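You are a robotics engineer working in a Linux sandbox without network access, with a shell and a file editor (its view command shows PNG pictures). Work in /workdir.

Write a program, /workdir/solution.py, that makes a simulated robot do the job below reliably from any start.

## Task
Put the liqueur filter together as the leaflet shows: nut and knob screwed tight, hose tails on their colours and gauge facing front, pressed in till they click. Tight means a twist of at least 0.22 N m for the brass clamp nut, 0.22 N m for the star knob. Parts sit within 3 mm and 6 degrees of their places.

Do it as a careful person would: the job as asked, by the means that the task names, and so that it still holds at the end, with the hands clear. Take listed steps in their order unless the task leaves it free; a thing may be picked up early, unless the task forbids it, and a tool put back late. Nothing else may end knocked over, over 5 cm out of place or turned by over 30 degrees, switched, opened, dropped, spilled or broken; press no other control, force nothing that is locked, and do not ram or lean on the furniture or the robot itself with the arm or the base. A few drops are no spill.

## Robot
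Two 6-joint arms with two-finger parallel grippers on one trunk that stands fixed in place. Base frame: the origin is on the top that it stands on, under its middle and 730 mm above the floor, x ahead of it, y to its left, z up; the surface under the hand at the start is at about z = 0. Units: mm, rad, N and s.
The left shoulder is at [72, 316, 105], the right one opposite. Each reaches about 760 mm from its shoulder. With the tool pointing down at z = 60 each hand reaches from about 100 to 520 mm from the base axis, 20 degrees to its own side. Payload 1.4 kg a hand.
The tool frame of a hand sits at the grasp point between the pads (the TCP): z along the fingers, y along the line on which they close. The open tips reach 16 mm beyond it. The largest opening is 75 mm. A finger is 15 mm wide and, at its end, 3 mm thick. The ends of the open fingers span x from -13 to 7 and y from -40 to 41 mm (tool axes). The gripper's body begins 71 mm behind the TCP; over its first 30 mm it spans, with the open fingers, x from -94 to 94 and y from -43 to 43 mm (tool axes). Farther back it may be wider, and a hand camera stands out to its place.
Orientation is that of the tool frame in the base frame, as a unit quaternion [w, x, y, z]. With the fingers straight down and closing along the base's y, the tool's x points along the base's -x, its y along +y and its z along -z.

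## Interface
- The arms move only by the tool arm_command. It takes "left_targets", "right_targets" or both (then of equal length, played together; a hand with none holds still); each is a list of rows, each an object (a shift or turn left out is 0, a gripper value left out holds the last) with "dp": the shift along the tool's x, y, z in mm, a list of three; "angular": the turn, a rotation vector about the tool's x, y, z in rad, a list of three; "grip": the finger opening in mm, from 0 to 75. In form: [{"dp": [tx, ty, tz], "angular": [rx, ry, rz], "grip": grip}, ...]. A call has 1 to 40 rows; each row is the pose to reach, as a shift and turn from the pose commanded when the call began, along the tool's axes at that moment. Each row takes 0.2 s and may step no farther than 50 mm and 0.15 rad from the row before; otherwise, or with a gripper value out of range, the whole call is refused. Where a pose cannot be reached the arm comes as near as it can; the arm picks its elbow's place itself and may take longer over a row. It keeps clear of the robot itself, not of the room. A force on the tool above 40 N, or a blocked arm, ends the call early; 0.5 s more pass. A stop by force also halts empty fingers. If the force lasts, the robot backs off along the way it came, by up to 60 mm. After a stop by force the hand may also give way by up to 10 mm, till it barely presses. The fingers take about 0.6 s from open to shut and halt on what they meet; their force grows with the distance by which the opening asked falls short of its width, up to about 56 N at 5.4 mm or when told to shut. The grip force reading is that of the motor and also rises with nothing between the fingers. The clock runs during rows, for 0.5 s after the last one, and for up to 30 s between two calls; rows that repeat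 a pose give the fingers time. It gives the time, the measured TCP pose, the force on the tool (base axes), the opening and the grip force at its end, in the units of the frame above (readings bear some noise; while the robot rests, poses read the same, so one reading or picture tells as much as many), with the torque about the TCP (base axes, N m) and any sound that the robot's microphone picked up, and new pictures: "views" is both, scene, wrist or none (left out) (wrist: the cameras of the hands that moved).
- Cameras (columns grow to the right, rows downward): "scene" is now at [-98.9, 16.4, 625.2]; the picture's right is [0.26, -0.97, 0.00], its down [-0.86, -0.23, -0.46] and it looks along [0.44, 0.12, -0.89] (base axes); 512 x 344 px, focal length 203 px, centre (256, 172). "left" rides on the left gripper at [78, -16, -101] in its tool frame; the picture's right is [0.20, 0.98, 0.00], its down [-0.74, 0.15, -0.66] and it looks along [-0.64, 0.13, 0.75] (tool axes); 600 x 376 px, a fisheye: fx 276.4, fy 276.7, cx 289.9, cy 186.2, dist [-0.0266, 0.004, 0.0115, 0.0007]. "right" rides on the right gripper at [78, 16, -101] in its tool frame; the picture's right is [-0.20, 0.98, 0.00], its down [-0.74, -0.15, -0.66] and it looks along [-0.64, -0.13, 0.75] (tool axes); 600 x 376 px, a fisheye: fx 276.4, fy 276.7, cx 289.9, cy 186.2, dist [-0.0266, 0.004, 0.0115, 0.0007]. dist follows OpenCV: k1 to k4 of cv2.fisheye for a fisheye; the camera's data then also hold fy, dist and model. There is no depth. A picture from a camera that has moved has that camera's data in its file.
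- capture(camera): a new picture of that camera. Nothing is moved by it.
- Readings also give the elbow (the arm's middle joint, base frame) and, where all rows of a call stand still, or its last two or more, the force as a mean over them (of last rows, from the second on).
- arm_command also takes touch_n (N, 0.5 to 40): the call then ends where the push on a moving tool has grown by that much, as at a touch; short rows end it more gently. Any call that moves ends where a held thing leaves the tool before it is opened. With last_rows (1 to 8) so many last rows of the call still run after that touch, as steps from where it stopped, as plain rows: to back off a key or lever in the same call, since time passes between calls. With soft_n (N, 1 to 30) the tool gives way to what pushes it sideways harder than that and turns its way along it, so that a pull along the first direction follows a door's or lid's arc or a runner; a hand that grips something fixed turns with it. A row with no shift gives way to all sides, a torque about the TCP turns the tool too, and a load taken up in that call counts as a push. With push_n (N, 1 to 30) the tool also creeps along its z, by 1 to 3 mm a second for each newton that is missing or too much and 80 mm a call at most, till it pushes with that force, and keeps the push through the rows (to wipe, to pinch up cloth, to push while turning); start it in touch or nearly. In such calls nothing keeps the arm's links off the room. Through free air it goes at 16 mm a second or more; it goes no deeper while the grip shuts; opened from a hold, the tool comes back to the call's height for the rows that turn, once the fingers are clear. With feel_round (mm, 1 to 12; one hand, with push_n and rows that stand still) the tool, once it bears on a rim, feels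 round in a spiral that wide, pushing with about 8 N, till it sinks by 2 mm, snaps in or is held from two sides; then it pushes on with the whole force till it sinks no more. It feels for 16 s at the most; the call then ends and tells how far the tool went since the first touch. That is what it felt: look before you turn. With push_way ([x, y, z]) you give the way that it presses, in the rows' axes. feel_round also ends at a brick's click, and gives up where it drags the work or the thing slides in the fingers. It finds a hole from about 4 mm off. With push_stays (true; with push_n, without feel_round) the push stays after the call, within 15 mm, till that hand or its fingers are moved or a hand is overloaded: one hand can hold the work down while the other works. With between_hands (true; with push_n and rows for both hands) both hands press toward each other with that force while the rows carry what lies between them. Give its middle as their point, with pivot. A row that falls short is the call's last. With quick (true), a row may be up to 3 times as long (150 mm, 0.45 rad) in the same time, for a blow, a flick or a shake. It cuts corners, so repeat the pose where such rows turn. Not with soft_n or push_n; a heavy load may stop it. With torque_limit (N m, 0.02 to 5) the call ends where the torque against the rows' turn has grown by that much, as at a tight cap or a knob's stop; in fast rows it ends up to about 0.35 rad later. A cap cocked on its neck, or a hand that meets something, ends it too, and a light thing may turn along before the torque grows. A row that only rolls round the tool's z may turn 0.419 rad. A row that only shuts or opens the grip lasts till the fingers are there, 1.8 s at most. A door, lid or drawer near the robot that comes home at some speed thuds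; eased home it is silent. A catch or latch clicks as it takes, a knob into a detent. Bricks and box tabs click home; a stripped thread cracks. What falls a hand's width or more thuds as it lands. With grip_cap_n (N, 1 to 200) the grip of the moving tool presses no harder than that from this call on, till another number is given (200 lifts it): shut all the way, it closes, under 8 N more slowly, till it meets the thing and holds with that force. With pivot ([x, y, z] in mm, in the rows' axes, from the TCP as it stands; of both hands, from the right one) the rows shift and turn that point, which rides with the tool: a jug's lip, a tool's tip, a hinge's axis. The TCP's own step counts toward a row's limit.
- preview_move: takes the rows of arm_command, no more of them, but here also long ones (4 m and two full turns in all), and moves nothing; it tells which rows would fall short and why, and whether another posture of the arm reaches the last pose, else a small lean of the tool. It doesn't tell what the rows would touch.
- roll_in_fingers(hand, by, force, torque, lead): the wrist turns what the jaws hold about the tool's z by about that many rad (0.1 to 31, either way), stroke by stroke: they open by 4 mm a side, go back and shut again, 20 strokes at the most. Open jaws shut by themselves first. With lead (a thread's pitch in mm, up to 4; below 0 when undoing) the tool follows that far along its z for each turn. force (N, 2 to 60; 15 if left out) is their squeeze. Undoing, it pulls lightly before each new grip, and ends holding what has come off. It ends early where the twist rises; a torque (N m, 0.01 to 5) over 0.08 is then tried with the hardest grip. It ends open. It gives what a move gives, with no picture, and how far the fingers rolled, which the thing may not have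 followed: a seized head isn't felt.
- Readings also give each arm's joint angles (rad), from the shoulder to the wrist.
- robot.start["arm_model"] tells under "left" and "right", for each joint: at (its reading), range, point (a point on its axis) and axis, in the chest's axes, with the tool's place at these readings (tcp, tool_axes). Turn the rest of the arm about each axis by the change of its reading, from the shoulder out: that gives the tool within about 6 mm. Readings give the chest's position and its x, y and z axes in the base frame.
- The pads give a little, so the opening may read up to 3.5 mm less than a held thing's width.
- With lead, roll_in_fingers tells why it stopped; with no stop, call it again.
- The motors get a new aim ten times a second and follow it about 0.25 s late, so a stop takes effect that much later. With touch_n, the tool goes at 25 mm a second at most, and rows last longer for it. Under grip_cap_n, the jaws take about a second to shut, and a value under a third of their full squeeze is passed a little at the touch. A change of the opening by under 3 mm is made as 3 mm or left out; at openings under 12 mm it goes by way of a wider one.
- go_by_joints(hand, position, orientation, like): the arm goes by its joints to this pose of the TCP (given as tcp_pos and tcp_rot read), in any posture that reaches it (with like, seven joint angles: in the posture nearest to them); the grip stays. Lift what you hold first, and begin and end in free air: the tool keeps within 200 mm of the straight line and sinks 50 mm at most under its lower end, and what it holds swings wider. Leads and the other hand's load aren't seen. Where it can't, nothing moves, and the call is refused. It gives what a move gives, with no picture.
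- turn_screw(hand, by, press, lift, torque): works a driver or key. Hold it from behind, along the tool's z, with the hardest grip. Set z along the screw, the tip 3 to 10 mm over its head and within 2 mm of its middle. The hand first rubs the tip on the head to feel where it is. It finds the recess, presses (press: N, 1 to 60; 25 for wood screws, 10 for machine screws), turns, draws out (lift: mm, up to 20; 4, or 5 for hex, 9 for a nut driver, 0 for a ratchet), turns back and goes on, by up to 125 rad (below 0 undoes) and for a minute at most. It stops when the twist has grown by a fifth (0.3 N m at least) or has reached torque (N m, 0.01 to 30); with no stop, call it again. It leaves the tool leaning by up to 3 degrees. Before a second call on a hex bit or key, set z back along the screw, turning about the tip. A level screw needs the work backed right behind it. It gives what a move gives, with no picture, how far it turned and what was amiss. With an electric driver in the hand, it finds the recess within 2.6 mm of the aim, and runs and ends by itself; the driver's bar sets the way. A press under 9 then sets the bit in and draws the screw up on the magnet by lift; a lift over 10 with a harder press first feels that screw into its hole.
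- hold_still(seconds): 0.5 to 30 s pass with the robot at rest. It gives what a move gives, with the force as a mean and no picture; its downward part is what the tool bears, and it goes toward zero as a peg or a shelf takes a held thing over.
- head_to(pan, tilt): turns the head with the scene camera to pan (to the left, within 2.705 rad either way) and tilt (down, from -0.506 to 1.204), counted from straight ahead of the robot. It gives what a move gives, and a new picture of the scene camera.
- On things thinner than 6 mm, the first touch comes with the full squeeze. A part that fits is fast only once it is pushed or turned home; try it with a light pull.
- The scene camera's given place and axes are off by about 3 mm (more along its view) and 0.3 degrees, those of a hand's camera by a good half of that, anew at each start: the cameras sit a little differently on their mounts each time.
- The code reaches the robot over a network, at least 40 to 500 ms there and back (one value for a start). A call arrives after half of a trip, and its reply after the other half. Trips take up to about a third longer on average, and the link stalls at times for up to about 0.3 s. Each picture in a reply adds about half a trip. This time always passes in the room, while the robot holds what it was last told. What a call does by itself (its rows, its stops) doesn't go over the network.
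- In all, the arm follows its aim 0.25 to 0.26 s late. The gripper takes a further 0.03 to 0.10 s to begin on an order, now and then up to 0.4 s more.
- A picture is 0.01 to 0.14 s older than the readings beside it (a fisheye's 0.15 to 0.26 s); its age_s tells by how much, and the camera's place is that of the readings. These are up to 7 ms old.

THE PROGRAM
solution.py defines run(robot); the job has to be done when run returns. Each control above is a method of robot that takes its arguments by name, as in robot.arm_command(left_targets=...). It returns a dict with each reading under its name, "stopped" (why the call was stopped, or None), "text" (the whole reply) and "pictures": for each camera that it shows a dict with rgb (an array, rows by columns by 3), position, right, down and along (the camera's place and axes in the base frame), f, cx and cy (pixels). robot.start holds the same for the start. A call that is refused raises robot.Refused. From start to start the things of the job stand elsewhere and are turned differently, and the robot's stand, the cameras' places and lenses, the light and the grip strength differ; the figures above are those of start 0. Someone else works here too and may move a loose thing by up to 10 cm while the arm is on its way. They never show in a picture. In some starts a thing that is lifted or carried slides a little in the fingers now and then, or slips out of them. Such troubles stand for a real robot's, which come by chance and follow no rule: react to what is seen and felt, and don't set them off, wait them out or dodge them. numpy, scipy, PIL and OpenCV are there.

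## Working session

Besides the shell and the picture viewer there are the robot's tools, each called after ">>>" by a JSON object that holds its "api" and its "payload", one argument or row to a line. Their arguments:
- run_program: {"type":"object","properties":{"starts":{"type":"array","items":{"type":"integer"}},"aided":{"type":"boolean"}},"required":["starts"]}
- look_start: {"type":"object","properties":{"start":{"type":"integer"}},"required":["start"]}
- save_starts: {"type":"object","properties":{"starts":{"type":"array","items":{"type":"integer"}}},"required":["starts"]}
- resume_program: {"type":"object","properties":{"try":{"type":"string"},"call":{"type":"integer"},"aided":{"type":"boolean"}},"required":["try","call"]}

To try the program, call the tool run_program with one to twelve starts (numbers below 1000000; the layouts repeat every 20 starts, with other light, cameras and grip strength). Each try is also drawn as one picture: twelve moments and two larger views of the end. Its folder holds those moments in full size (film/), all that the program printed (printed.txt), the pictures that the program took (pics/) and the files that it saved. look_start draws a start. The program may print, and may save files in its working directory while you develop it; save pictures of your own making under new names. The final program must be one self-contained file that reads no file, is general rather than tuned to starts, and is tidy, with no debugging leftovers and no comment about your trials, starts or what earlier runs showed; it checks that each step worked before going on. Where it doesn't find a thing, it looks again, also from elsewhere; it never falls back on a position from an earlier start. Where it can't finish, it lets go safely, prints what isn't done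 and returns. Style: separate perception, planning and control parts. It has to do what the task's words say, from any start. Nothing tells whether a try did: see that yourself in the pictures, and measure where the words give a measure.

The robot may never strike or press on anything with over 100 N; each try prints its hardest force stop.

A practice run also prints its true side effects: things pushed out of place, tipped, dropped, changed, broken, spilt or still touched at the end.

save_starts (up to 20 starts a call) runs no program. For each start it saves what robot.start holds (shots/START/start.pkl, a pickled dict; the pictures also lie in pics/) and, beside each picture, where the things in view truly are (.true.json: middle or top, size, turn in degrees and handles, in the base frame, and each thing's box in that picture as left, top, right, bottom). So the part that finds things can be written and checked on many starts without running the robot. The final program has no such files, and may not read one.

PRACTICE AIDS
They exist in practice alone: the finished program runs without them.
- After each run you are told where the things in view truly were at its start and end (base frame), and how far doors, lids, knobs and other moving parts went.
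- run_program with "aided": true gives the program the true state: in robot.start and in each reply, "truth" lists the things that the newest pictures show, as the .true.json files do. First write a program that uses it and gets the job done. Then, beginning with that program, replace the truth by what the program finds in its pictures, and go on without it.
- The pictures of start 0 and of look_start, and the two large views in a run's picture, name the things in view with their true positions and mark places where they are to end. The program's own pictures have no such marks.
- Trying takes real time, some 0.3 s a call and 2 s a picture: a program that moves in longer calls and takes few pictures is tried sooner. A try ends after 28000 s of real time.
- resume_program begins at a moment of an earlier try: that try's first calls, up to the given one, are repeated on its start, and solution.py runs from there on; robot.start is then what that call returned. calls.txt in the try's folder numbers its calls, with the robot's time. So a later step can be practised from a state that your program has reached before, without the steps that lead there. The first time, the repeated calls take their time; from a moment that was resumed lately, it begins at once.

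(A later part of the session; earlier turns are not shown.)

>>> {"api": "run_program", "payload": {
  "starts": [1003,1019]
}}

```text
start 1003: the program ran to its end; ended at 1696 s after 527 calls; force stops 0; side effects: none; picture: runs/052_start1003/film.png
truly, at the start (base frame, mm): filter base middle [292.0, 146.0, 81.0], turned 26.0 degrees; drain disc middle [367.0, 547.0, 13.0], turned 88.0 degrees; filter pad middle [292.0, 549.0, 18.0], turned 88.0 degrees; drain disc middle [364.0, 457.0, 13.0], turned 88.0 degrees; filter pad middle [289.0, 459.0, 18.0], turned 88.0 degrees; drain disc middle [362.0, 367.0, 13.0], turned 88.0 degrees; filter pad middle [287.0, 369.0, 18.0], turned 88.0 degrees; drain disc middle [21.0, 518.0, 5.0], turned 153.0 degrees; bowl seal middle [318.0, -55.0, 19.0], turned 95.0 degrees; filter bowl middle [414.0, -189.0, 60.0], turned 26.0 degrees; brass clamp nut middle [214.0, 461.0, 15.0], turned 88.0 degrees; star knob middle [196.0, 349.0, 21.0], turned 5.0 degrees; blue hose tail middle [192.0, -12.0, 20.0], turned -155.0 degrees; yellow hose tail middle [210.0, -128.0, 33.0], turned -85.0 degrees; pressure gauge middle [216.0, -197.0, 44.0], turned -85.0 degrees; disc board middle [289.0, 459.0, 11.0], turned -92.0 degrees
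truly, at the end (base frame, mm): filter base middle [292.0, 146.0, 81.0], turned 26.0 degrees; drain disc middle [292.0, 145.0, 57.0], turned 34.0 degrees; drain disc middle [292.0, 146.0, 99.0], turned -5.0 degrees; bowl seal middle [292.0, 146.0, 42.0], turned 67.0 degrees; filter bowl middle [293.0, 146.0, 97.0], turned 68.0 degrees; brass clamp nut middle [292.0, 146.0, 111.0], turned -28.0 degrees; star knob middle [292.0, 146.0, 163.0], turned -107.0 degrees; blue hose tail middle [121.0, 71.0, 12.0], turned -110.0 degrees; yellow hose tail middle [210.0, -128.0, 33.0], turned -85.0 degrees; pressure gauge middle [208.0, 136.0, 64.0], turned 26.0 degrees; bowl board middle [294.0, -120.0, 10.0], turned -85.0 degrees; disc board middle [289.0, 459.0, 11.0], turned -92.0 degrees
press in the blue tail: the blue tail has moved
press in the blue tail: the blue tail has moved
press in the blue tail: the fingers missed the blue tail
press in the blue tail: the left arm was stopped on its way
press in the blue tail: the fingers missed the blue tail
press in the blue tail: the left arm was stopped on its way
press in the blue tail: the left arm was stopped on its way
press in the blue tail: the left arm was stopped on its way
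press in the blue tail: the left arm was stopped on its way
press in the yellow tail: the left arm was stopped on its way
press in the yellow tail: the left arm was stopped on its way
press in the yellow tail: the left arm was stopped on its way
press in the yellow tail: the left arm was stopped on its way
press in the yellow tail: the left arm was stopped on its way
press in the yellow tail: the left arm was stopped on its way
press in the yellow tail: the left arm was stopped on its way
press in the yellow tail: the left arm was stopped on its way
press in the yellow tail: the left arm was stopped on its way
take the hand clear: the left arm was stopped on its way
take the hand clear: the left arm was stopped on its way
take the hand clear: the left arm was stopped on its way
take the hand clear: the left arm was stopped on its way
take the hand clear: the left arm was stopped on its way
take the hand clear: the left arm was stopped on its way
take the hand clear: the left arm was stopped on its way
take the hand clear: the left arm was stopped on its way
take the hand clear: the left arm was stopped on its way
take the hand clear: the left arm was stopped on its way
take the hand clear: the left arm was stopped on its way
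take the hand clear: the left arm was stopped on its way
take the hand clear: the left arm was stopped on its way
take the hand clear: the left arm was stopped on its way
take the hand clear: the left arm was stopped on its way
take the hand clear: the left arm was stopped on its way
take the hand clear: the left arm was stopped on its way
take the hand clear: the left arm was stopped on its way
Not done: press in the blue tail, press in the yellow tail

start 1019: the program ran to its end; ended at 2428 s after 686 calls; force stops 0; side effects: none; picture: runs/052_start1019/film.png
truly, at the start (base frame, mm): filter base middle [301.0, 168.0, 81.0], turned 1.0 degrees; drain disc middle [352.0, 539.0, 13.0], turned 92.0 degrees; filter pad middle [277.0, 536.0, 18.0], turned 92.0 degrees; drain disc middle [355.0, 449.0, 13.0], turned 92.0 degrees; filter pad middle [281.0, 446.0, 18.0], turned 92.0 degrees; drain disc middle [383.0, 336.0, 13.0], turned -2.0 degrees; filter pad middle [284.0, 356.0, 18.0], turned 92.0 degrees; drain disc middle [28.0, 513.0, 5.0], turned 134.0 degrees; bowl seal middle [333.0, -68.0, 19.0], turned 90.0 degrees; filter bowl middle [414.0, -267.0, 58.0], turned 33.0 degrees; brass clamp nut middle [206.0, 443.0, 15.0], turned 92.0 degrees; star knob middle [209.0, 353.0, 21.0], turned 92.0 degrees; blue hose tail middle [209.0, -14.0, 20.0], turned -29.0 degrees; yellow hose tail middle [218.0, -131.0, 33.0], turned -90.0 degrees; pressure gauge middle [245.0, -265.0, 16.0], turned -17.0 degrees; disc board middle [281.0, 446.0, 11.0], turned -88.0 degrees
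truly, at the end (base frame, mm): filter base middle [255.0, 129.0, 81.0], turned 3.0 degrees; drain disc middle [256.0, 129.0, 85.0], turned 35.0 degrees; filter pad middle [256.0, 129.0, 92.0], turned 17.0 degrees; drain disc middle [256.0, 129.0, 71.0], turned 21.0 degrees; filter pad middle [256.0, 129.0, 64.0], turned 22.0 degrees; drain disc middle [256.0, 129.0, 57.0], turned -45.0 degrees; filter pad middle [256.0, 129.0, 78.0], turned 24.0 degrees; drain disc middle [256.0, 128.0, 99.0], turned -11.0 degrees; bowl seal middle [255.0, 128.0, 42.0], turned 104.0 degrees; filter bowl middle [255.0, 128.0, 97.0], turned 149.0 degrees; brass clamp nut middle [255.0, 129.0, 111.0], turned -26.0 degrees; star knob middle [255.0, 129.0, 163.0], turned 20.0 degrees; blue hose tail middle [177.0, 101.0, 53.0], turned -138.0 degrees; yellow hose tail middle [336.0, 110.0, 53.0], turned 168.0 degrees; pressure gauge middle [174.0, 152.0, 64.0], turned 3.0 degrees; disc board middle [281.0, 446.0, 11.0], turned -88.0 degrees
stack filter pad 2: the filter pad has slid in the hand
put on the bowl: the bowl has moved
put on the bowl: the bowl caught on the rod
put on the bowl: the rod does not show the bowl
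start the star knob: no hand can take the star knob
start the star knob: the star knob is nowhere to be seen
press in the gauge: there is no free way for the arm
The filter is put together.
```

```bash
cd /workdir; cp solution.py solution_052.py; wc -l runs/052_start1003/calls.txt; tail -62 runs/052_start1003/calls.txt | head -42 | cut -c1-170; ls runs/052_start1003/pics | tail -8; ls runs/052_start1003/film
```

```text
496 runs/052_start1003/calls.txt
435 1569.4 s arm_command
436 1570.5 s arm_command
437 1572.4 s arm_command
438 1579.3 s go_by_joints
439 1582.0 s arm_command
440 1584.8 s arm_command
441 1585.8 s go_by_joints
442 1590.6 s arm_command
443 1591.5 s go_by_joints
444 1592.4 s go_by_joints
445 1593.6 s head_to
446 1601.6 s go_by_joints
447 1610.8 s arm_command
448 1612.0 s arm_command
449 1613.0 s go_by_joints
450 1613.9 s arm_command
451 1614.8 s go_by_joints
452 1615.7 s arm_command
453 1617.8 s arm_command
454 1620.8 s arm_command
455 1628.1 s arm_command
456 1629.0 s go_by_joints
457 1629.9 s go_by_joints
458 1631.1 s head_to
459 1633.7 s head_to
460 1639.0 s arm_command
461 1641.5 s arm_command
462 1650.2 s go_by_joints
463 1653.4 s arm_command
464 1654.9 s arm_command
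465 1655.9 s go_by_joints
466 1657.0 s arm_command
467 1658.2 s arm_command
468 1659.5 s arm_command
469 1662.2 s arm_command
470 1663.4 s arm_command
471 1664.7 s arm_command
472 1665.9 s arm_command
473 1667.1 s arm_command
474 1668.3 s arm_command
475 1669.5 s arm_command
476 1670.7 s arm_command
516_scene.json
516_scene.png
517_left.json
517_left.png
518_left.json
518_left.png
521_left.json
521_left.png
00_0s.png
01_44s.png
02_122s.png
03_200s.png
04_330s.png
05_516s.png
06_853s.png
07_1015s.png
08_1256s.png
09_1441s.png
10_1591s.png
11_1696s.png
```

View /workdir/runs/052_start1003/film.png

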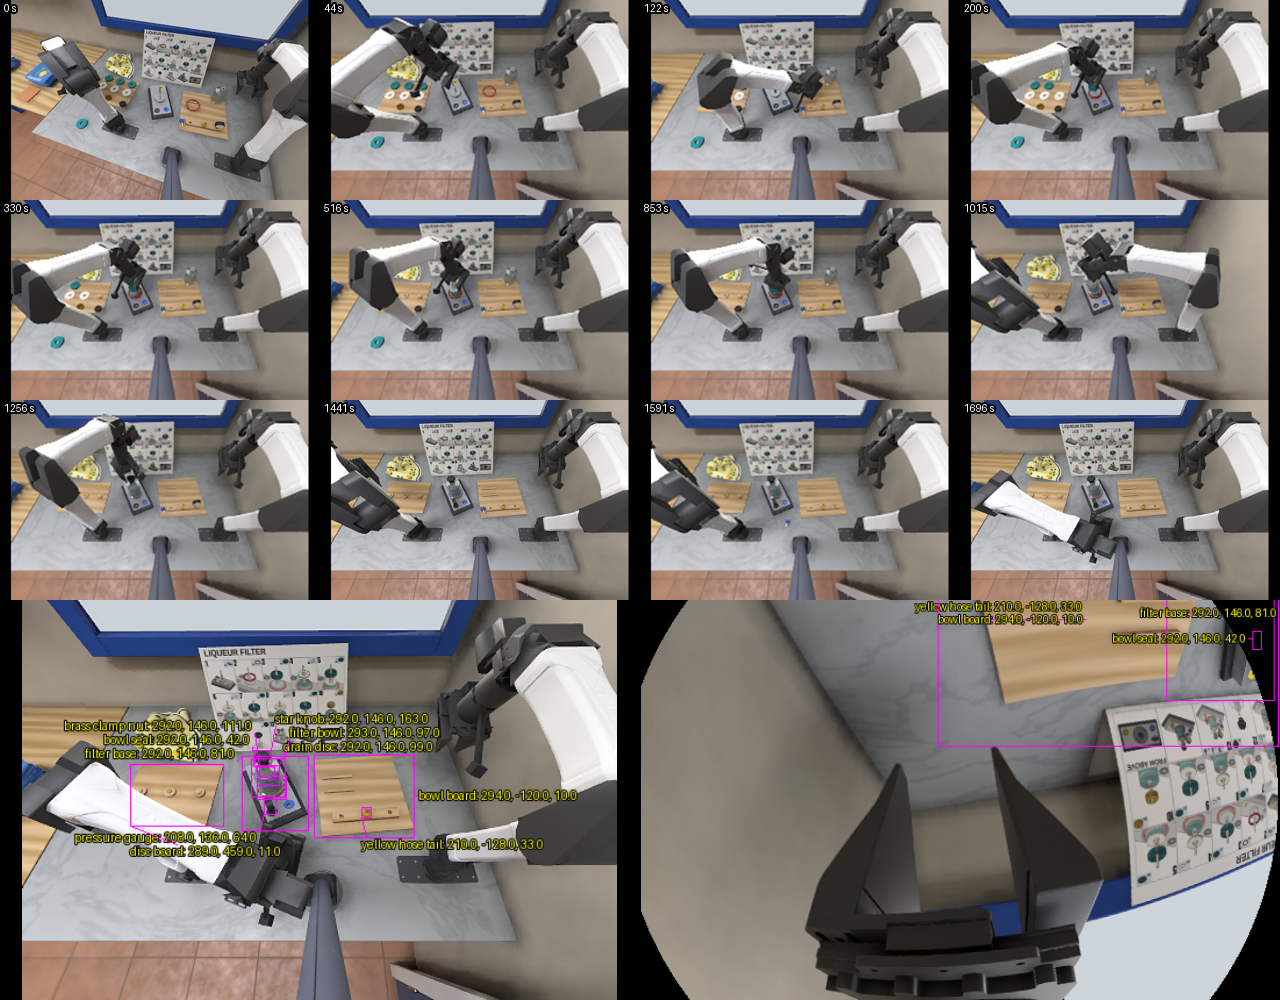

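```bash
cd /workdir && sed -n '1,/    def follow/p' src/e_control.py
```

```text
from d_planning import *
# ======================================================================================
# Control
# ======================================================================================


class Link:
    """The robot's calls and its newest readings."""

    def __init__(self, robot):
        self.robot, self.start = robot, robot.start
        self.readings, self.clicks = dict(robot.start), 0

    def call(self, name, **arguments):
        reply = getattr(self.robot, name)(**arguments)
        self.readings.update(reply)
        self.clicks += any(sound in str(reply.get("heard")) for sound in ("snap", "click"))
        return reply


class Arm:
    """Moves one hand. Joint angles and poses are the true ones, as far as they are known."""

    FRICTION = vec(4.5, 10, 10, 7, 5.5, 5.5) * 1e-3
    DITHER = vec(12, 24, 24, 16, 13, 14) * 1e-3
    FADE = (1.1, 0.93, 0.77, 0.62, 0.48, 0.35, 0.22)
    STIFFNESS = vec(78, 80, 80, 12, 10, 10) * 1e3
    BACKLASH = vec(3.0, 0.5, 0.5, 0.5, 2.2, 1.0) * 1e-3

    def __init__(self, link, hand):
        self.link, self.hand, self.side = link, hand, 1 if hand == "left" else -1
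        start = link.readings
        self.model = self.chain = Chain(start["arm_model"][hand], vec(*start["chest position"]))
        self.offset, self.way, self.sag = np.zeros((3, 6))
        self.aim, self.push = self.read_pose, np.zeros(3)
        self.given_mount = self.mount = self.aim.inv @ camera_pose(start["pictures"][hand])
        self.load = self.taken_from = self.other = self.parking = None
        self.held_width, self.mishaps = 0.0, 0

    def correct(self, offset, shift):
        start = self.link.start
        self.chain = Chain(start["arm_model"][self.hand], vec(*start["chest position"]) + shift)
        self.offset = offset

    def reading(self, name):
        return self.link.readings[f"{self.hand}_{name}"]

    @property
    def read_pose(self):
        w, x, y, z = self.reading("tcp_rot")
        return Pose(self.reading("tcp_pos"), Rotation.from_quat([x, y, z, w]).as_matrix())

    @property
    def width(self):
        return float(self.reading("grip_width"))

    @property
    def q(self):
        return self.true_joints(self.read_pose)

    @property
    def pose(self):
        return self.chain.pose(self.q)

    def true_joints(self, read_pose):
        q = self.model.solve(read_pose)
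        if q is None:
            q = np.delete(self.reading("joint angles"), 2)
        return q + self.offset - self.BACKLASH * self.way

    def room(self, q):
        return self.chain.room(q - self.offset)

    def joints(self, pose, spare=0.03):
        """The joint angles for a pose, or None if it is out of reach."""
        q = self.chain.solve(pose)
        return q if q is not None and self.room(q) >= spare else None

    def call(self, name, **arguments):
        """One of the robot's own routines, after which the commanded pose is set anew."""
        reply = self.link.call(name, hand=self.hand, **arguments)
        self.resync()
        return reply

    def resync(self):
        """Makes the commanded pose known again. Rows are relative to it, so its reckoning drifts."""
        self.aim, self.push = self.read_pose, np.zeros(3)
        try:
            self.link.call("go_by_joints", hand=self.hand, position=list(self.reading("tcp_pos")),
                           orientation=list(self.reading("tcp_rot")),
                           like=list(self.reading("joint angles")))
        except self.link.robot.Refused:
            pass

    def send(self, aims, grip=None, **options):
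        """Sends commanded poses as rows. The reply tells under "short" if the arm fell short."""
        chain = [self.aim]
        for aim in aims:
            last, step = chain[-1], aim.minus(chain[-1])
            count = int(max(norm(step[:3]) / 48, norm(step[3:]) / 0.145)) + 1
            chain += [last.toward(aim, (i + 1) / count) for i in range(count)]
        for first in range(1, len(chain), 40):
            batch, rows = chain[first:first + 40], []
            for aim in batch:
                step = self.aim.inv @ aim
                rows.append({"dp": step.p.tolist(), "angular": rotvec(step.R).tolist()})
            if grip is not None:
                rows[0]["grip"] = float(np.clip(grip, 0, 75))
            final = first + 40 >= len(chain)
            extra = {k: v for k, v in options.items() if final or k != "views"}
            reply = self.link.call("arm_command", **{self.hand + "_targets": rows}, **extra)
            self.aim = batch[-1]
            reply["short"] = bool(reply["stopped"]) or any("out of reach" in key for key in reply)
            if reply["short"] or {"push_n", "soft_n"} & set(options):
                self.resync()
                break
        return reply

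    def give(self, q, force):
        """How far each joint yields when the tool pushes with a force."""
        return force @ self.chain.jacobian(q)[:3] / self.STIFFNESS

    def rocking(self, q):
        """The dither's swing of each joint, signed so that the fingertips stay as still as they can."""
        swings = self.DITHER * np.array([(1, *signs) for signs in product((1, -1), repeat=5)])
        tips = self.chain.jacobian(q, self.chain.pose(q)(UP * 20))[:3]
        return swings[np.linalg.norm(swings @ tips.T, axis=1).argmin()]

    def follow(self, path, pace=35.0, rest=0, push=(0, 0, 0), dither=False, **options):
```

```bash
cd /workdir && ls && wc -l src/*.py && cat src/e_control.py
```

```text
__pycache__
build.py
cal.pkl
cover.py
dev.py
devrun.py
ds.py
dscal.pkl
e1.py
e2.py
e3.py
e4.py
e5.py
e6.py
e7.py
exp_catch.py
exp_self.py
fitdims.py
frozen
lg.sh
obs.pkl
pics
runs
selfdata.pkl
selfdata2.pkl
shots
show.py
sim.py
solution.py
solution_052.py
src
src_042
src_043
src_044
src_046
src_047
src_048
src_050
src_051
src_old
start0
stub.sh
sub.py
t1.py
t10.py
t11.py
t12.py
t13.py
t14.py
t15.py
t16.py
t17.py
t18.py
t19.py
t2.py
t20.py
t21.py
t22.py
t23.py
t24.py
t25.py
t26.py
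t27.py
t28.py
t29.py
t3.py
t30.py
t31.py
t32.py
t33.py
t34.py
t35.py
t36.py
t37.py
t38.py
t39.py
t4.py
t40.py
t41.py
t42.py
t43.py
t44.py
t45.py
t46.py
t47.py
t5.py
t50.py
t51.py
t6.py
t60.py
t61.py
t62.py
t63.py
t64.py
t65.py
t66.py
t67.py
t68.py
t7.py
t8.py
t9.py
t_eng.py
t_fall.py
t_flip.py
t_hang.py
tails.pkl
truth0.pkl
v
   343 src/a_geometry.py
   167 src/b_models.py
   653 src/c_vision.py
   714 src/d_planning.py
   248 src/e_control.py
   298 src/f_scout.py
   442 src/g_job.py
  2865 total
from d_planning import *
# ======================================================================================
# Control
# ======================================================================================


class Link:
    """The robot's calls and its newest readings."""

    def __init__(self, robot):
        self.robot, self.start = robot, robot.start
        self.readings, self.clicks = dict(robot.start), 0

    def call(self, name, **arguments):
        reply = getattr(self.robot, name)(**arguments)
        self.readings.update(reply)
        self.clicks += any(sound in str(reply.get("heard")) for sound in ("snap", "click"))
        return reply


class Arm:
    """Moves one hand. Joint angles and poses are the true ones, as far as they are known."""

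    FRICTION = vec(4.5, 10, 10, 7, 5.5, 5.5) * 1e-3
    DITHER = vec(12, 24, 24, 16, 13, 14) * 1e-3
    FADE = (1.1, 0.93, 0.77, 0.62, 0.48, 0.35, 0.22)
    STIFFNESS = vec(78, 80, 80, 12, 10, 10) * 1e3
    BACKLASH = vec(3.0, 0.5, 0.5, 0.5, 2.2, 1.0) * 1e-3

    def __init__(self, link, hand):
        self.link, self.hand, self.side = link, hand, 1 if hand == "left" else -1
        start = link.readings
        self.model = self.chain = Chain(start["arm_model"][hand], vec(*start["chest position"]))
        self.offset, self.way, self.sag = np.zeros((3, 6))
        self.aim, self.push = self.read_pose, np.zeros(3)
        self.given_mount = self.mount = self.aim.inv @ camera_pose(start["pictures"][hand])
        self.load = self.taken_from = self.other = self.parking = None
        self.held_width, self.mishaps = 0.0, 0

    def correct(self, offset, shift):
        start = self.link.start
        self.chain = Chain(start["arm_model"][self.hand], vec(*start["chest position"]) + shift)
        self.offset = offset

    def reading(self, name):
        return self.link.readings[f"{self.hand}_{name}"]

    @property
    def read_pose(self):
        w, x, y, z = self.reading("tcp_rot")
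        return Pose(self.reading("tcp_pos"), Rotation.from_quat([x, y, z, w]).as_matrix())

    @property
    def width(self):
        return float(self.reading("grip_width"))

    @property
    def q(self):
        return self.true_joints(self.read_pose)

    @property
    def pose(self):
        return self.chain.pose(self.q)

    def true_joints(self, read_pose):
        q = self.model.solve(read_pose)
        if q is None:
            q = np.delete(self.reading("joint angles"), 2)
        return q + self.offset - self.BACKLASH * self.way

    def room(self, q):
        return self.chain.room(q - self.offset)

    def joints(self, pose, spare=0.03):
        """The joint angles for a pose, or None if it is out of reach."""
        q = self.chain.solve(pose)
        return q if q is not None and self.room(q) >= spare else None

    def call(self, name, **arguments):
        """One of the robot's own routines, after which the commanded pose is set anew."""
        reply = self.link.call(name, hand=self.hand, **arguments)
        self.resync()
        return reply

    def resync(self):
        """Makes the commanded pose known again. Rows are relative to it, so its reckoning drifts."""
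        self.aim, self.push = self.read_pose, np.zeros(3)
        try:
            self.link.call("go_by_joints", hand=self.hand, position=list(self.reading("tcp_pos")),
                           orientation=list(self.reading("tcp_rot")),
                           like=list(self.reading("joint angles")))
        except self.link.robot.Refused:
            pass

    def send(self, aims, grip=None, **options):
        """Sends commanded poses as rows. The reply tells under "short" if the arm fell short."""
        chain = [self.aim]
        for aim in aims:
            last, step = chain[-1], aim.minus(chain[-1])
            count = int(max(norm(step[:3]) / 48, norm(step[3:]) / 0.145)) + 1
            chain += [last.toward(aim, (i + 1) / count) for i in range(count)]
        for first in range(1, len(chain), 40):
            batch, rows = chain[first:first + 40], []
            for aim in batch:
                step = self.aim.inv @ aim
                rows.append({"dp": step.p.tolist(), "angular": rotvec(step.R).tolist()})
            if grip is not None:
                rows[0]["grip"] = float(np.clip(grip, 0, 75))
            final = first + 40 >= len(chain)
            extra = {k: v for k, v in options.items() if final or k != "views"}
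            reply = self.link.call("arm_command", **{self.hand + "_targets": rows}, **extra)
            self.aim = batch[-1]
            reply["short"] = bool(reply["stopped"]) or any("out of reach" in key for key in reply)
            if reply["short"] or {"push_n", "soft_n"} & set(options):
                self.resync()
                break
        return reply

    def give(self, q, force):
        """How far each joint yields when the tool pushes with a force."""
        return force @ self.chain.jacobian(q)[:3] / self.STIFFNESS

    def rocking(self, q):
        """The dither's swing of each joint, signed so that the fingertips stay as still as they can."""
        swings = self.DITHER * np.array([(1, *signs) for signs in product((1, -1), repeat=5)])
        tips = self.chain.jacobian(q, self.chain.pose(q)(UP * 20))[:3]
        return swings[np.linalg.norm(swings @ tips.T, axis=1).argmin()]

    def follow(self, path, pace=35.0, rest=0, push=(0, 0, 0), dither=False, **options):
        """Follows joint waypoints at a pace in mm per row.

        Each joint is led by what it gives under the force with which the tool is to push at the
        end, and by its friction. A dither that fades at the end frees the joints of friction instead.
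        """
        path = np.array([self.q, *path])
        poses = [self.chain.pose(q) for q in path]
        steps = np.array([b.minus(a) for a, b in zip(poses, poses[1:])])
        lengths = np.maximum(np.linalg.norm(steps[:, :3], axis=1), np.linalg.norm(steps[:, 3:], axis=1) * 280)
        along, growth = np.r_[0, np.cumsum(lengths + 1e-6)], vec(*push) - self.push
        rows = int(max(along[-1] / pace, norm(growth) / 3)) + 1
        shares = np.r_[0.35, np.arange(1, rows), rows - 0.35, rows] / rows if rows > 1 else np.ones(1)
        swings = np.zeros(len(shares))
        if dither:
            swings = np.repeat([0.75] * (rows // 2) + list(self.FADE) + [0], 2)[:-1]
            swings *= (-1) ** (np.arange(len(swings))[::-1] + 1 >> 1)
            shares = np.minimum(np.arange(1, len(swings) + 1) / rows, 1)
        aims, last, rocking = [], path[0], self.rocking(path[-1])
        for share, swung in zip(shares, swings):
            q = vec(*[np.interp(share * along[-1], along, angles) for angles in path.T])
            self.way = np.where(np.abs(q - last) > 6e-4, np.sign(q - last), self.way) * (not dither)
            wanted = q - self.offset + (self.FRICTION + self.BACKLASH) * self.way + self.sag + rocking * swung
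            wanted += self.give(q, self.push + growth * share)
            aims.append(self.model.pose(np.clip(wanted, self.chain.low + 0.004, self.chain.high - 0.004)))
            last = q
        self.push = vec(*push)
        return self.send(aims + aims[-1:] * rest, **options)

    def line(self, goal, pace=15.0, **options):
        """Moves the tool straight to a pose."""
        path = straight(self, self.pose, goal)
        if path is None:
            raise Trouble("a straight move is out of reach")
        return self.follow(path, pace, **options)

    def settle(self, goal, tolerance=1.0, tries=2, pace=8.0, **options):
        """Moves straight to a pose in free air and learns how far the arm sags there."""
        for _ in range(tries):
            reply = self.line(goal, pace, dither=True, **options)
            if reply["short"]:
                break
            self.sag = np.clip(self.sag + 0.85 * (self.chain.solve(goal) - self.q), -0.05, 0.05)
            if norm(self.pose(UP * 20) - goal(UP * 20)) <= tolerance:
                break
        return reply

    def stir(self, pose, radius, sink, **options):
        """Moves the tool level through a pose's middle, in ever new directions, while it slowly sinks to it."""
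        ends = [spin(UP, 49 * (i // 2)) @ EX * radius * (-1) ** ((i + 1) // 2) + UP * sink * (1 - i / 35) for i in range(36)]
        path = [self.chain.solve(pose.shifted(end)) for end in ends + [0 * UP]]
        return self.follow([q for q in path if q is not None], 0.8 * radius, rest=1, **options)

    def stay(self, rows=1, **options):
        return self.send([self.aim] * rows, **options)

    def view(self, reply=None):
        """The hand camera's picture from a reply, or a new one, with the camera at its true place."""
        reply = reply or self.link.call("capture", camera=self.hand)
        picture = reply["pictures"][self.hand]
        return self.view_at(picture, self.true_joints(camera_pose(picture) @ self.given_mount.inv) - self.offset, self.width)

    def view_at(self, picture, angles, width=75):
        tool = self.chain.pose(angles + self.offset)
        return View(picture, tool @ self.mount, [(hand_shape(self.hand, round(width)), tool)], tool, self, angles)

    def squeeze(self, force):
        return self.stay(grip=0, grip_cap_n=force)

    @property
    def is_full(self):
        return self.width > max(self.held_width - 8, 2)

    def holds(self):
        """Whether the load is still between the pads."""
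        self.squeeze(self.load.kind.squeeze)
        return self.is_full

    def release(self, opening):
        self.stay(grip=opening)
        self.load, self.sag, self.mishaps = None, np.zeros(6), 0

    def carry(self, pose, pace, **options):
        """Takes the load straight to a pose."""
        reply = self.line(pose @ self.load.pose.inv, pace, **options)
        if reply["short"]:
            raise Trouble(f"the hand with the {self.load.kind.name} was stopped")
        return reply

    def gives_to_pull(self, force):
        """Whether the load follows a light pull upward. The first pull only takes up the slack."""
        self.follow([self.q], push=UP * force)
        height = self.pose.p[2]
        self.follow([self.q], push=UP * force)
        rise = self.pose.p[2] - height
        note("rise", rise)
        self.relax()
        return rise > 2

    def relax(self):
        """Takes back any push and stays where the tool is."""
        return self.follow([self.q])

    def haul(self, goal):
        """Draws a gripped thing over the table, taking a part of its weight."""
        pull, lift = unit(flat(goal.p - self.pose.p)) * 9, UP * 8
        self.follow([self.q], push=pull + lift)
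        for _ in range(int(norm(goal.p - self.pose.p) / 35) + 2):
            rest = flat(goal.p - self.pose.p)
            if norm(rest) < 8:
                break
            stage = goal.shifted(unit(rest) * min(0, 40 - norm(rest)))
            if self.line(stage, 10, push=pull + lift, rest=1)["short"]:
                return
            note("haul", pull, self.pose.minus(stage) * DEG, self.width, self.reading("ft_force"))
            if norm(flat(stage.p - self.pose.p)) > 25:
                break
            pull = pull + 0.3 * flat(stage.p - self.pose.p)
            pull *= min(1, 24 / norm(pull))
        self.relax()
```

```bash
cd /workdir && sed -n 425,475p runs/052_start1003/calls.txt | cut -c1-200; head -c 2500 runs/052_start1003/printed.txt
```

```text
425 1536.4 s go_by_joints
426 1539.0 s arm_command
427 1542.2 s arm_command
428 1547.1 s arm_command
429 1551.8 s arm_command
430 1553.7 s arm_command
431 1555.6 s arm_command
432 1558.1 s arm_command
433 1560.2 s arm_command
434 1564.9 s arm_command
435 1569.4 s arm_command
436 1570.5 s arm_command
437 1572.4 s arm_command
438 1579.3 s go_by_joints
439 1582.0 s arm_command
440 1584.8 s arm_command
441 1585.8 s go_by_joints
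442 1590.6 s arm_command
443 1591.5 s go_by_joints
444 1592.4 s go_by_joints
445 1593.6 s head_to
446 1601.6 s go_by_joints
447 1610.8 s arm_command
448 1612.0 s arm_command
449 1613.0 s go_by_joints
450 1613.9 s arm_command
451 1614.8 s go_by_joints
452 1615.7 s arm_command
453 1617.8 s arm_command
454 1620.8 s arm_command
455 1628.1 s arm_command
456 1629.0 s go_by_joints
457 1629.9 s go_by_joints
458 1631.1 s head_to
459 1633.7 s head_to
460 1639.0 s arm_command
461 1641.5 s arm_command
462 1650.2 s go_by_joints
463 1653.4 s arm_command
464 1654.9 s arm_command
465 1655.9 s go_by_joints
466 1657.0 s arm_command
467 1658.2 s arm_command
468 1659.5 s arm_command
469 1662.2 s arm_command
470 1663.4 s arm_command
471 1664.7 s arm_command
472 1665.9 s arm_command
473 1667.1 s arm_command
474 1668.3 s arm_command
475 1669.5 s arm_command
press in the blue tail: the blue tail has moved
press in the blue tail: the blue tail has moved
press in the blue tail: the fingers missed the blue tail
press in the blue tail: the left arm was stopped on its way
press in the blue tail: the fingers missed the blue tail
press in the blue tail: the left arm was stopped on its way
press in the blue tail: the left arm was stopped on its way
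press in the blue tail: the left arm was stopped on its way
press in the blue tail: the left arm was stopped on its way
press in the yellow tail: the left arm was stopped on its way
press in the yellow tail: the left arm was stopped on its way
press in the yellow tail: the left arm was stopped on its way
press in the yellow tail: the left arm was stopped on its way
press in the yellow tail: the left arm was stopped on its way
press in the yellow tail: the left arm was stopped on its way
press in the yellow tail: the left arm was stopped on its way
press in the yellow tail: the left arm was stopped on its way
press in the yellow tail: the left arm was stopped on its way
take the hand clear: the left arm was stopped on its way
take the hand clear: the left arm was stopped on its way
take the hand clear: the left arm was stopped on its way
take the hand clear: the left arm was stopped on its way
take the hand clear: the left arm was stopped on its way
take the hand clear: the left arm was stopped on its way
take the hand clear: the left arm was stopped on its way
take the hand clear: the left arm was stopped on its way
take the hand clear: the left arm was stopped on its way
take the hand clear: the left arm was stopped on its way
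take the hand clear: the left arm was stopped on its way
take the hand clear: the left arm was stopped on its way
take the hand clear: the left arm was stopped on its way
take the hand clear: the left arm was stopped on its way
take the hand clear: the left arm was stopped on its way
take the hand clear: the left arm was stopped on its way
take the hand clear: the left arm was stopped on its way
take the hand clear: the left arm was stopped on its way
Not done: press in the blue tail, press in the yellow tail
```

```bash
cd /workdir && cat src/f_scout.py
```

```text
from e_control import *
# ======================================================================================
# Moving about and looking
# ======================================================================================


class Mover:
    """Moves the arms among the known things."""

    def __init__(self, robot):
        self.link, self.world = Link(robot), World()
        self.arms = [Arm(self.link, hand) for hand in HANDS]
        self.arms[0].other, self.arms[1].other = self.arms[::-1]
        self.choose_parking()

    def choose_parking(self):
        for arm in self.arms:
            arm.parking = parking(self.world, arm)

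    def raise_arms(self):
        for arm in self.arms:
            high = raised(arm, arm.q, 200)
            arm.follow([*np.linspace(arm.q, high, 5)[1:], *np.linspace(high, arm.parking, 12)[1:]], grip=75)

    def travel(self, arm, goal, grip=None, picture=True):
        """Takes the arm to a posture by a free way. Gives the last reply."""
        if goal is None:
            raise Trouble("a place is out of reach")
        space, width = Space(self.world, arm), max(arm.width, grip or 0)
        stops = space.route(arm.q, goal, width, arm.load)
        tight = [space.gap(q, width, arm.load) < 27 for q in stops]
        path = []
        for i in range(1, len(stops)):
            path += list(np.linspace(stops[i - 1], stops[i], 13)[1:])
            last = i == len(stops) - 1
            if last or any(tight[i - 1:i + 2]):
                near = len(path) == 12 and norm(arm.chain.pose(stops[i]).p - arm.pose.p) < 90
                options = {"rest": 1, "views": "wrist"} if last and picture else {}
                reply, path = arm.follow(path, 20 if near else 35, grip=grip, **options), []
                if reply["short"]:
                    note("short", reply["stopped"], [k for k in reply if "reach" in k])
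                    raise Trouble(f"the {arm.hand} arm was stopped on its way")
        return reply

    def park(self, arm):
        if np.abs(arm.parking - arm.q).max() > 0.06:
            self.travel(arm, arm.parking, picture=False)

    def withdraw(self, arm, distance=45):
        """Takes the open hand away from what it has let go. Gives the reply, with a picture."""
        return arm.follow(Space(self.world, arm).way_out(arm.width, distance), 15, rest=1, views="wrist")


class Scout(Mover):
    """Finds out where things are and keeps the world up to date."""

    FAR, NEAR = (230, 205, 19), (165, 170, 0)
    INNER = ((-85, NEAR), (-30, NEAR), (-35, FAR), (0, FAR))
    OUTER = ((35, FAR), (30, NEAR), (85, NEAR), (125, NEAR))
    ROUND_THE_FOOT = [(azimuth, (165, 165, 0, roll)) for azimuth, roll in ((-85, 95), (-25, 95), (35, 95), (35, -95), (95, -95))]

    def __init__(self, robot):
        super().__init__(robot)
        self.earlier = None

    def look(self, arm, reply=None, without=None):
        """A hand camera's view, in which the mounted parts hide other things."""
        view = arm.view(reply)
        view.blockers += [(part.kind.shape, part.pose) for part in self.world.parts if part.mounted and part is not without]
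        return view

    def look_from(self, arm, azimuth, reach, height, pitch, roll=0):
        """The view from a place around an arm's foot, as a list that is empty if it cannot get there."""
        postures = (arm.joints(radial_pose(arm, azimuth, reach, height, pitch + lean, roll * arm.side)) for lean in (0, 3, 6, 9))
        q = next((q for q in postures if q is not None), None)
        if q is None or arm.load or Space(self.world, arm, other_parked=True).gap(q, 75) < 12:
            return []
        self.park(arm.other)
        try:
            return [self.look(arm, self.travel(arm, q, 75))]
        except NoWay:
            return []

    def look_round(self, stations, aside=0):
        return [view for arm in self.arms for azimuth, place in stations
                for view in self.look_from(arm, arm.side * (azimuth + aside), *place)]

    def look_at(self, place, asides=(0,)):
        """Views of a place on the table from the nearer arm."""
        arm = min(self.arms, key=lambda arm: norm(flat(place) - arm.chain.foot))
        azimuth, reach = heading(place - arm.chain.foot), norm(flat(place) - arm.chain.foot)
        stations = [(max(reach - 30, 150), 170, 0)] * (reach < 320) + [(np.clip(reach - 128, 170, 440), 205, 19)]
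        views = []
        for aside in asides:
            views += next(filter(None, (self.look_from(arm, azimuth + aside, *station) for station in stations)), [])
        return views

    def head_view(self, pan):
        picture = self.link.call("head_to", pan=pan, tilt=1.05)["pictures"]["scene"]
        return View(picture, camera_pose(picture))

    def overview(self):
        """The head's view of the table, with the outlines of the parked arms and the known parts."""
        for arm in self.arms:
            self.park(arm)
        view = self.head_view(0)
        view.outlines = [part.pose(part.kind.shape.hull) for part in self.world.parts]
        view.outlines += [outline for arm in self.arms for outline in arm_outlines(arm)]
        return view

    def locate_base(self):
        """The base's pose as the head's camera has it, or None."""
        for pan in (0, 0.3, -0.3, 0.6, -0.6):
            seen = find_base(self.head_view(pan), self.world.assembly(), self.world.base)
            if seen:
                note("located", seen.support, seen.pose.p, seen.pose.yaw)
                return Pose(flat(seen.pose.p), spin(UP, seen.pose.yaw))
        return None

    def study_base(self, arm):
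        """Views of the base with the wrist in several postures. They also tell the camera's true place."""
        base = self.world.base
        azimuth, reach, views = heading(base.p - arm.chain.foot), min(norm(base.p - arm.chain.foot), 470), []
        for aside, back, height, pitch, roll in ((0, 90, 215, 22, 0), (14, 130, 210, 19, -30), (-10, 40, 225, 29, 25)):
            q = arm.joints(radial_pose(arm, azimuth + aside, reach - back, height, pitch, -roll))
            if q is not None:
                views.append(arm.view(self.travel(arm, q)))
        self.park(arm)
        arm.mount = camera_mount(arm.hand, arm.given_mount, [View(self.link.start["pictures"][arm.hand], Pose()), *views])
        return [arm.view_at(view.picture, view.angles) for view in views]

    def calibrate(self, views, reach, marks=()):
        """Finds the arms' joint errors from views of the base and of landmarks. Gives the views set right."""
        rolls = range(-(reach // 4), reach // 4 + 1, 2)
        sightings = [(view, view.seek(BASE, self.world.base, spread(30, 30, 8, 8), reach, rolls)) for view in views]
        sightings = [(view, seen) for view, seen in sightings if seen.support > 0.55 and seen.share > 0.5]
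        note("cal", [(view.arm.hand[0], round(seen.support, 2)) for view, seen in sightings], len(marks))
        if {view.arm for view, _ in sightings} != set(self.arms):
            raise Trouble("a hand's camera did not find the base")
        errors, self.world.base = arm_errors(self.arms, sightings, self.world.base, marks)
        for arm, error in errors.items():
            note("errors", np.degrees(error[0]), error[1])
            arm.correct(*error)
        return [view.arm.view_at(view.picture, view.angles) for view in views]

    def missing(self, kind):
        """How many parts of a kind are not accounted for."""
        return kind.count - sum(part.kind is kind for part in self.world.parts + [a.load for a in self.arms if a.load])

    def take_stock(self, views, kind, rays=()):
        """Adds the missing parts of a kind that some views show. An unsure find gets a closer look first.

        Once the work has begun, the parts may have fallen.
        """
        world, examined = self.world, []
        things, doubts = world.things() + PLATES, [place for other, place in world.doubts if other is kind]
        while True:
            views = [view.hidden_by(BASE, world.base) for view in views]
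            guesses = guesses_after_fall(views, kind, things, world.base, self.earlier, rays) if self.earlier else ()
            found = inventory(views, kind, things, self.missing(kind), world, guesses, doubts)
            note("found", kind.name, [(part.middle, round(part.pose.tilt)) for part in found])
            unsure = [part.middle for part in found if not part.sure and all(norm(part.middle - p) > 30 for p in examined)]
            if not unsure or len(examined) == 3:
                break
            examined.append(unsure[0])
            views += self.look_at(unsure[0], (-5, 7))
        world.parts += found

    def survey(self):
        """Finds the base, the boards and the parts, and calibrates the arms on them."""
        world = self.world
        world.base = self.locate_base()
        if not world.base:
            raise Trouble("the filter's base is nowhere to be seen")
        views = self.calibrate([view for arm in self.arms for view in self.study_base(arm)], 32)
        views += self.look_round(self.INNER)
        world.add_boards(find_boards(views, []))
        self.choose_parking()
        views += self.look_round(self.OUTER)
        views = self.calibrate(views, 16, landmarks(views))
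        for view in views:
            keep(view)
        for kind in filter(self.missing, KINDS):
            self.take_stock(views, kind)
        world.add_boards(find_boards(views, world.parts))
        self.choose_parking()
        for kind in KINDS:
            self.search(kind)

    def search(self, kind, near=None):
        """Looks for a missing part: where the table has changed, near a place, on the base and then all over."""
        left = self.missing(kind) - 1
        if left < 0:
            return
        rays = changes(self.earlier, self.overview(), self.world.within)[:3] if self.earlier else []
        places = [self.earlier.at_height(ray, SPOT_HEIGHT) for ray in rays] + [near] * (near is not None)
        note("changes", places)
        looks = [partial(self.look_at, place, (-14, 14)) for place in places]
        looks += [partial(self.look_round, self.INNER + self.OUTER, 14), partial(self.look_at, self.world.base.p, (-14, 5, 21)),
                  partial(self.look_round, self.ROUND_THE_FOOT), partial(self.look_round, self.INNER + self.OUTER, -14)]
        for look in takewhile(lambda _: self.missing(kind) > left, looks):
            views = look()
            for view in views[:3]:
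                keep(view)
            self.take_stock(views, kind, rays)

    def see_base(self, view, reach=14):
        """The base's pose as a hand camera has it. If little more than the rod is in sight, only its bearing counts."""
        base = self.world.base
        _, start = view.slide(BASE, base, reach)
        seen = view.fit(BASE, start, spread(6, 2, 0.4, 2), (8, 6, 5, 4, 3, 2, 2), base)
        note("base", round(seen.support, 2), round(seen.share, 2), seen.count, seen.pose.minus(base) * DEG)
        keep(view, [(BASE, seen.pose)])
        off_rod = (np.linalg.norm(view.visible_edges(BASE, seen.pose)[0][:, :2], axis=1) > 10).sum()
        if seen.share < 0.15 and (seen.support < 0.65 or off_rod < 25):
            side, moved = unit(cross(UP, base.p - view.pose.p)), seen.pose(UP * THREAD_TOP) - base(UP * THREAD_TOP)
            return base.shifted(side * (side @ moved) * (seen.support > 0.5 and seen.count > 25))
        if seen.support < 0.42:
            raise Trouble("the base is not where it was")
        self.world.move_base(seen.pose)
        return seen.pose

    def see_part(self, view, part, reach):
        """Looks for a loose part where it should be, or else nearby, and updates its pose."""
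        kind, before, port = part.kind, part.pose, self.world.port_under(part)
        if port is not None:
            return self.see_standing(view, part, port)
        may_lean = kind not in FITTINGS and not self.world.on_bare_table(part)
        seen = track(view.hidden_by(BASE, self.world.base), part, before, reach, may_lean)
        if seen.score < 0.6 or before.tilt > 45 and reach > 8:
            for other in find_parts(view, kind, self.world.things(part) + PLATES, part.middle)[:1]:
                seen = other if other.score > seen.score + 0.04 else seen
        note("see", kind.name, seen.score, seen.support, seen.share, seen.pose.minus(before) * DEG)
        keep(view, [(kind.shape, seen.pose)])
        coloured = kind.colours and seen.support > 0.4 and view.agreement(kind, seen.pose) > 0.6
        if not (seen.score or seen.support > 0.65 or coloured):
            self.world.doubts.append((kind, part.middle))
            raise self.world.lose(part, "the camera does not find")
        part.pose = like(part, seen.pose)
        moved = part.pose.minus(before)
        if norm(moved[:3]) > 12 or norm(moved[3:]) > 0.25:
            part.pose = squared(kind, part.pose)
            raise Trouble(f"the {kind.name} has moved") if seen.score > 0.55 else self.world.lose(part, "something has moved")

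    def see_standing(self, view, part, port):
        """Updates the pose of a fitting that stands loosely in a port. The port tells its place better than its outline."""
        part.pose = Pose(self.world.base(port + LOOSE_IN_PORT[part.kind]), spin(UP, part.pose.yaw))
        expected, seen, colour = self.see_on_base(view, part)
        if seen.support < 0.4 and colour < 0.6:
            raise self.world.lose(part, "the port does not show")
        part.pose = like(part, Pose(expected.p, spin(UP, seen.pose.yaw)))

    def see_load(self, arm, view):
        """Measures how the held part sits in the hand; tells whether it is there."""
        load = arm.load
        seen = track_load(view, load)
        pose = view.tool.inv @ seen.pose
        note("load", seen.support, seen.share, pose.minus(load.pose) * DEG)
        keep(view, [(load.kind.shape, seen.pose)])
        found = seen.support > 0.75 * load.kind.support and arm.is_full
        if found:
            load.pose = like(load, pose)
        return found

    def aim(self, arm, reply, seat):
        """Measures the load and the base in one view; gives a seat on the base as that view has it."""
        view, load = self.look(arm, reply), arm.load
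        if not self.see_load(arm, view):
            raise Trouble(f"the {load.kind.name} has slid in the hand")
        held = [(load.kind.shape, view.tool @ load.pose)] * (load.kind is not BOWL)
        view.blockers += held
        base = self.see_base(view)
        if load.kind is KNOB:
            view.blockers = view.blockers[:1] + held
            _, start = view.slide(NECK, base, 8, 1)
            neck = view.fit(NECK, start, spread(4, 2, 0.1, 0.1), (4, 3, 2, 2), base)
            note("neck", neck.support, neck.share, neck.pose(seat.p) - base(seat.p))
            keep(view, [(NECK, neck.pose)])
            base = neck.pose if neck.support > 0.45 else base
        return base @ seat

    def see_on_base(self, view, part):
        """A part's place on the base as a view has it, the part's sighting there and how well its colours agree."""
        seat = self.world.base.inv @ part.pose
        view.blockers.append((part.kind.shape, part.pose))
        expected = self.see_base(view) @ seat
        view.blockers.pop()
        seen = refit(view, part.kind, expected, spread(1.5, 0.7, 0.5, 5), 4)
        colour = view.agreement(part.kind, seen.pose) if part.kind.colours else 1.0
        note("seated", colour, seen.support, seen.share, seen.pose.minus(expected) * DEG)
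        keep(view, [(part.kind.shape, seen.pose)])
        return expected, seen, colour

    def is_seated(self, view, part):
        """Whether a view shows a part that counts as mounted at its place."""
        expected, seen, colour = self.see_on_base(view, part)
        off = seen.pose.p - expected.p
        return seen.support > 0.4 and colour > (0.45 if part.kind in STACK else 0.2) and norm(off[:2]) < 5 and abs(off[2]) < 5
```

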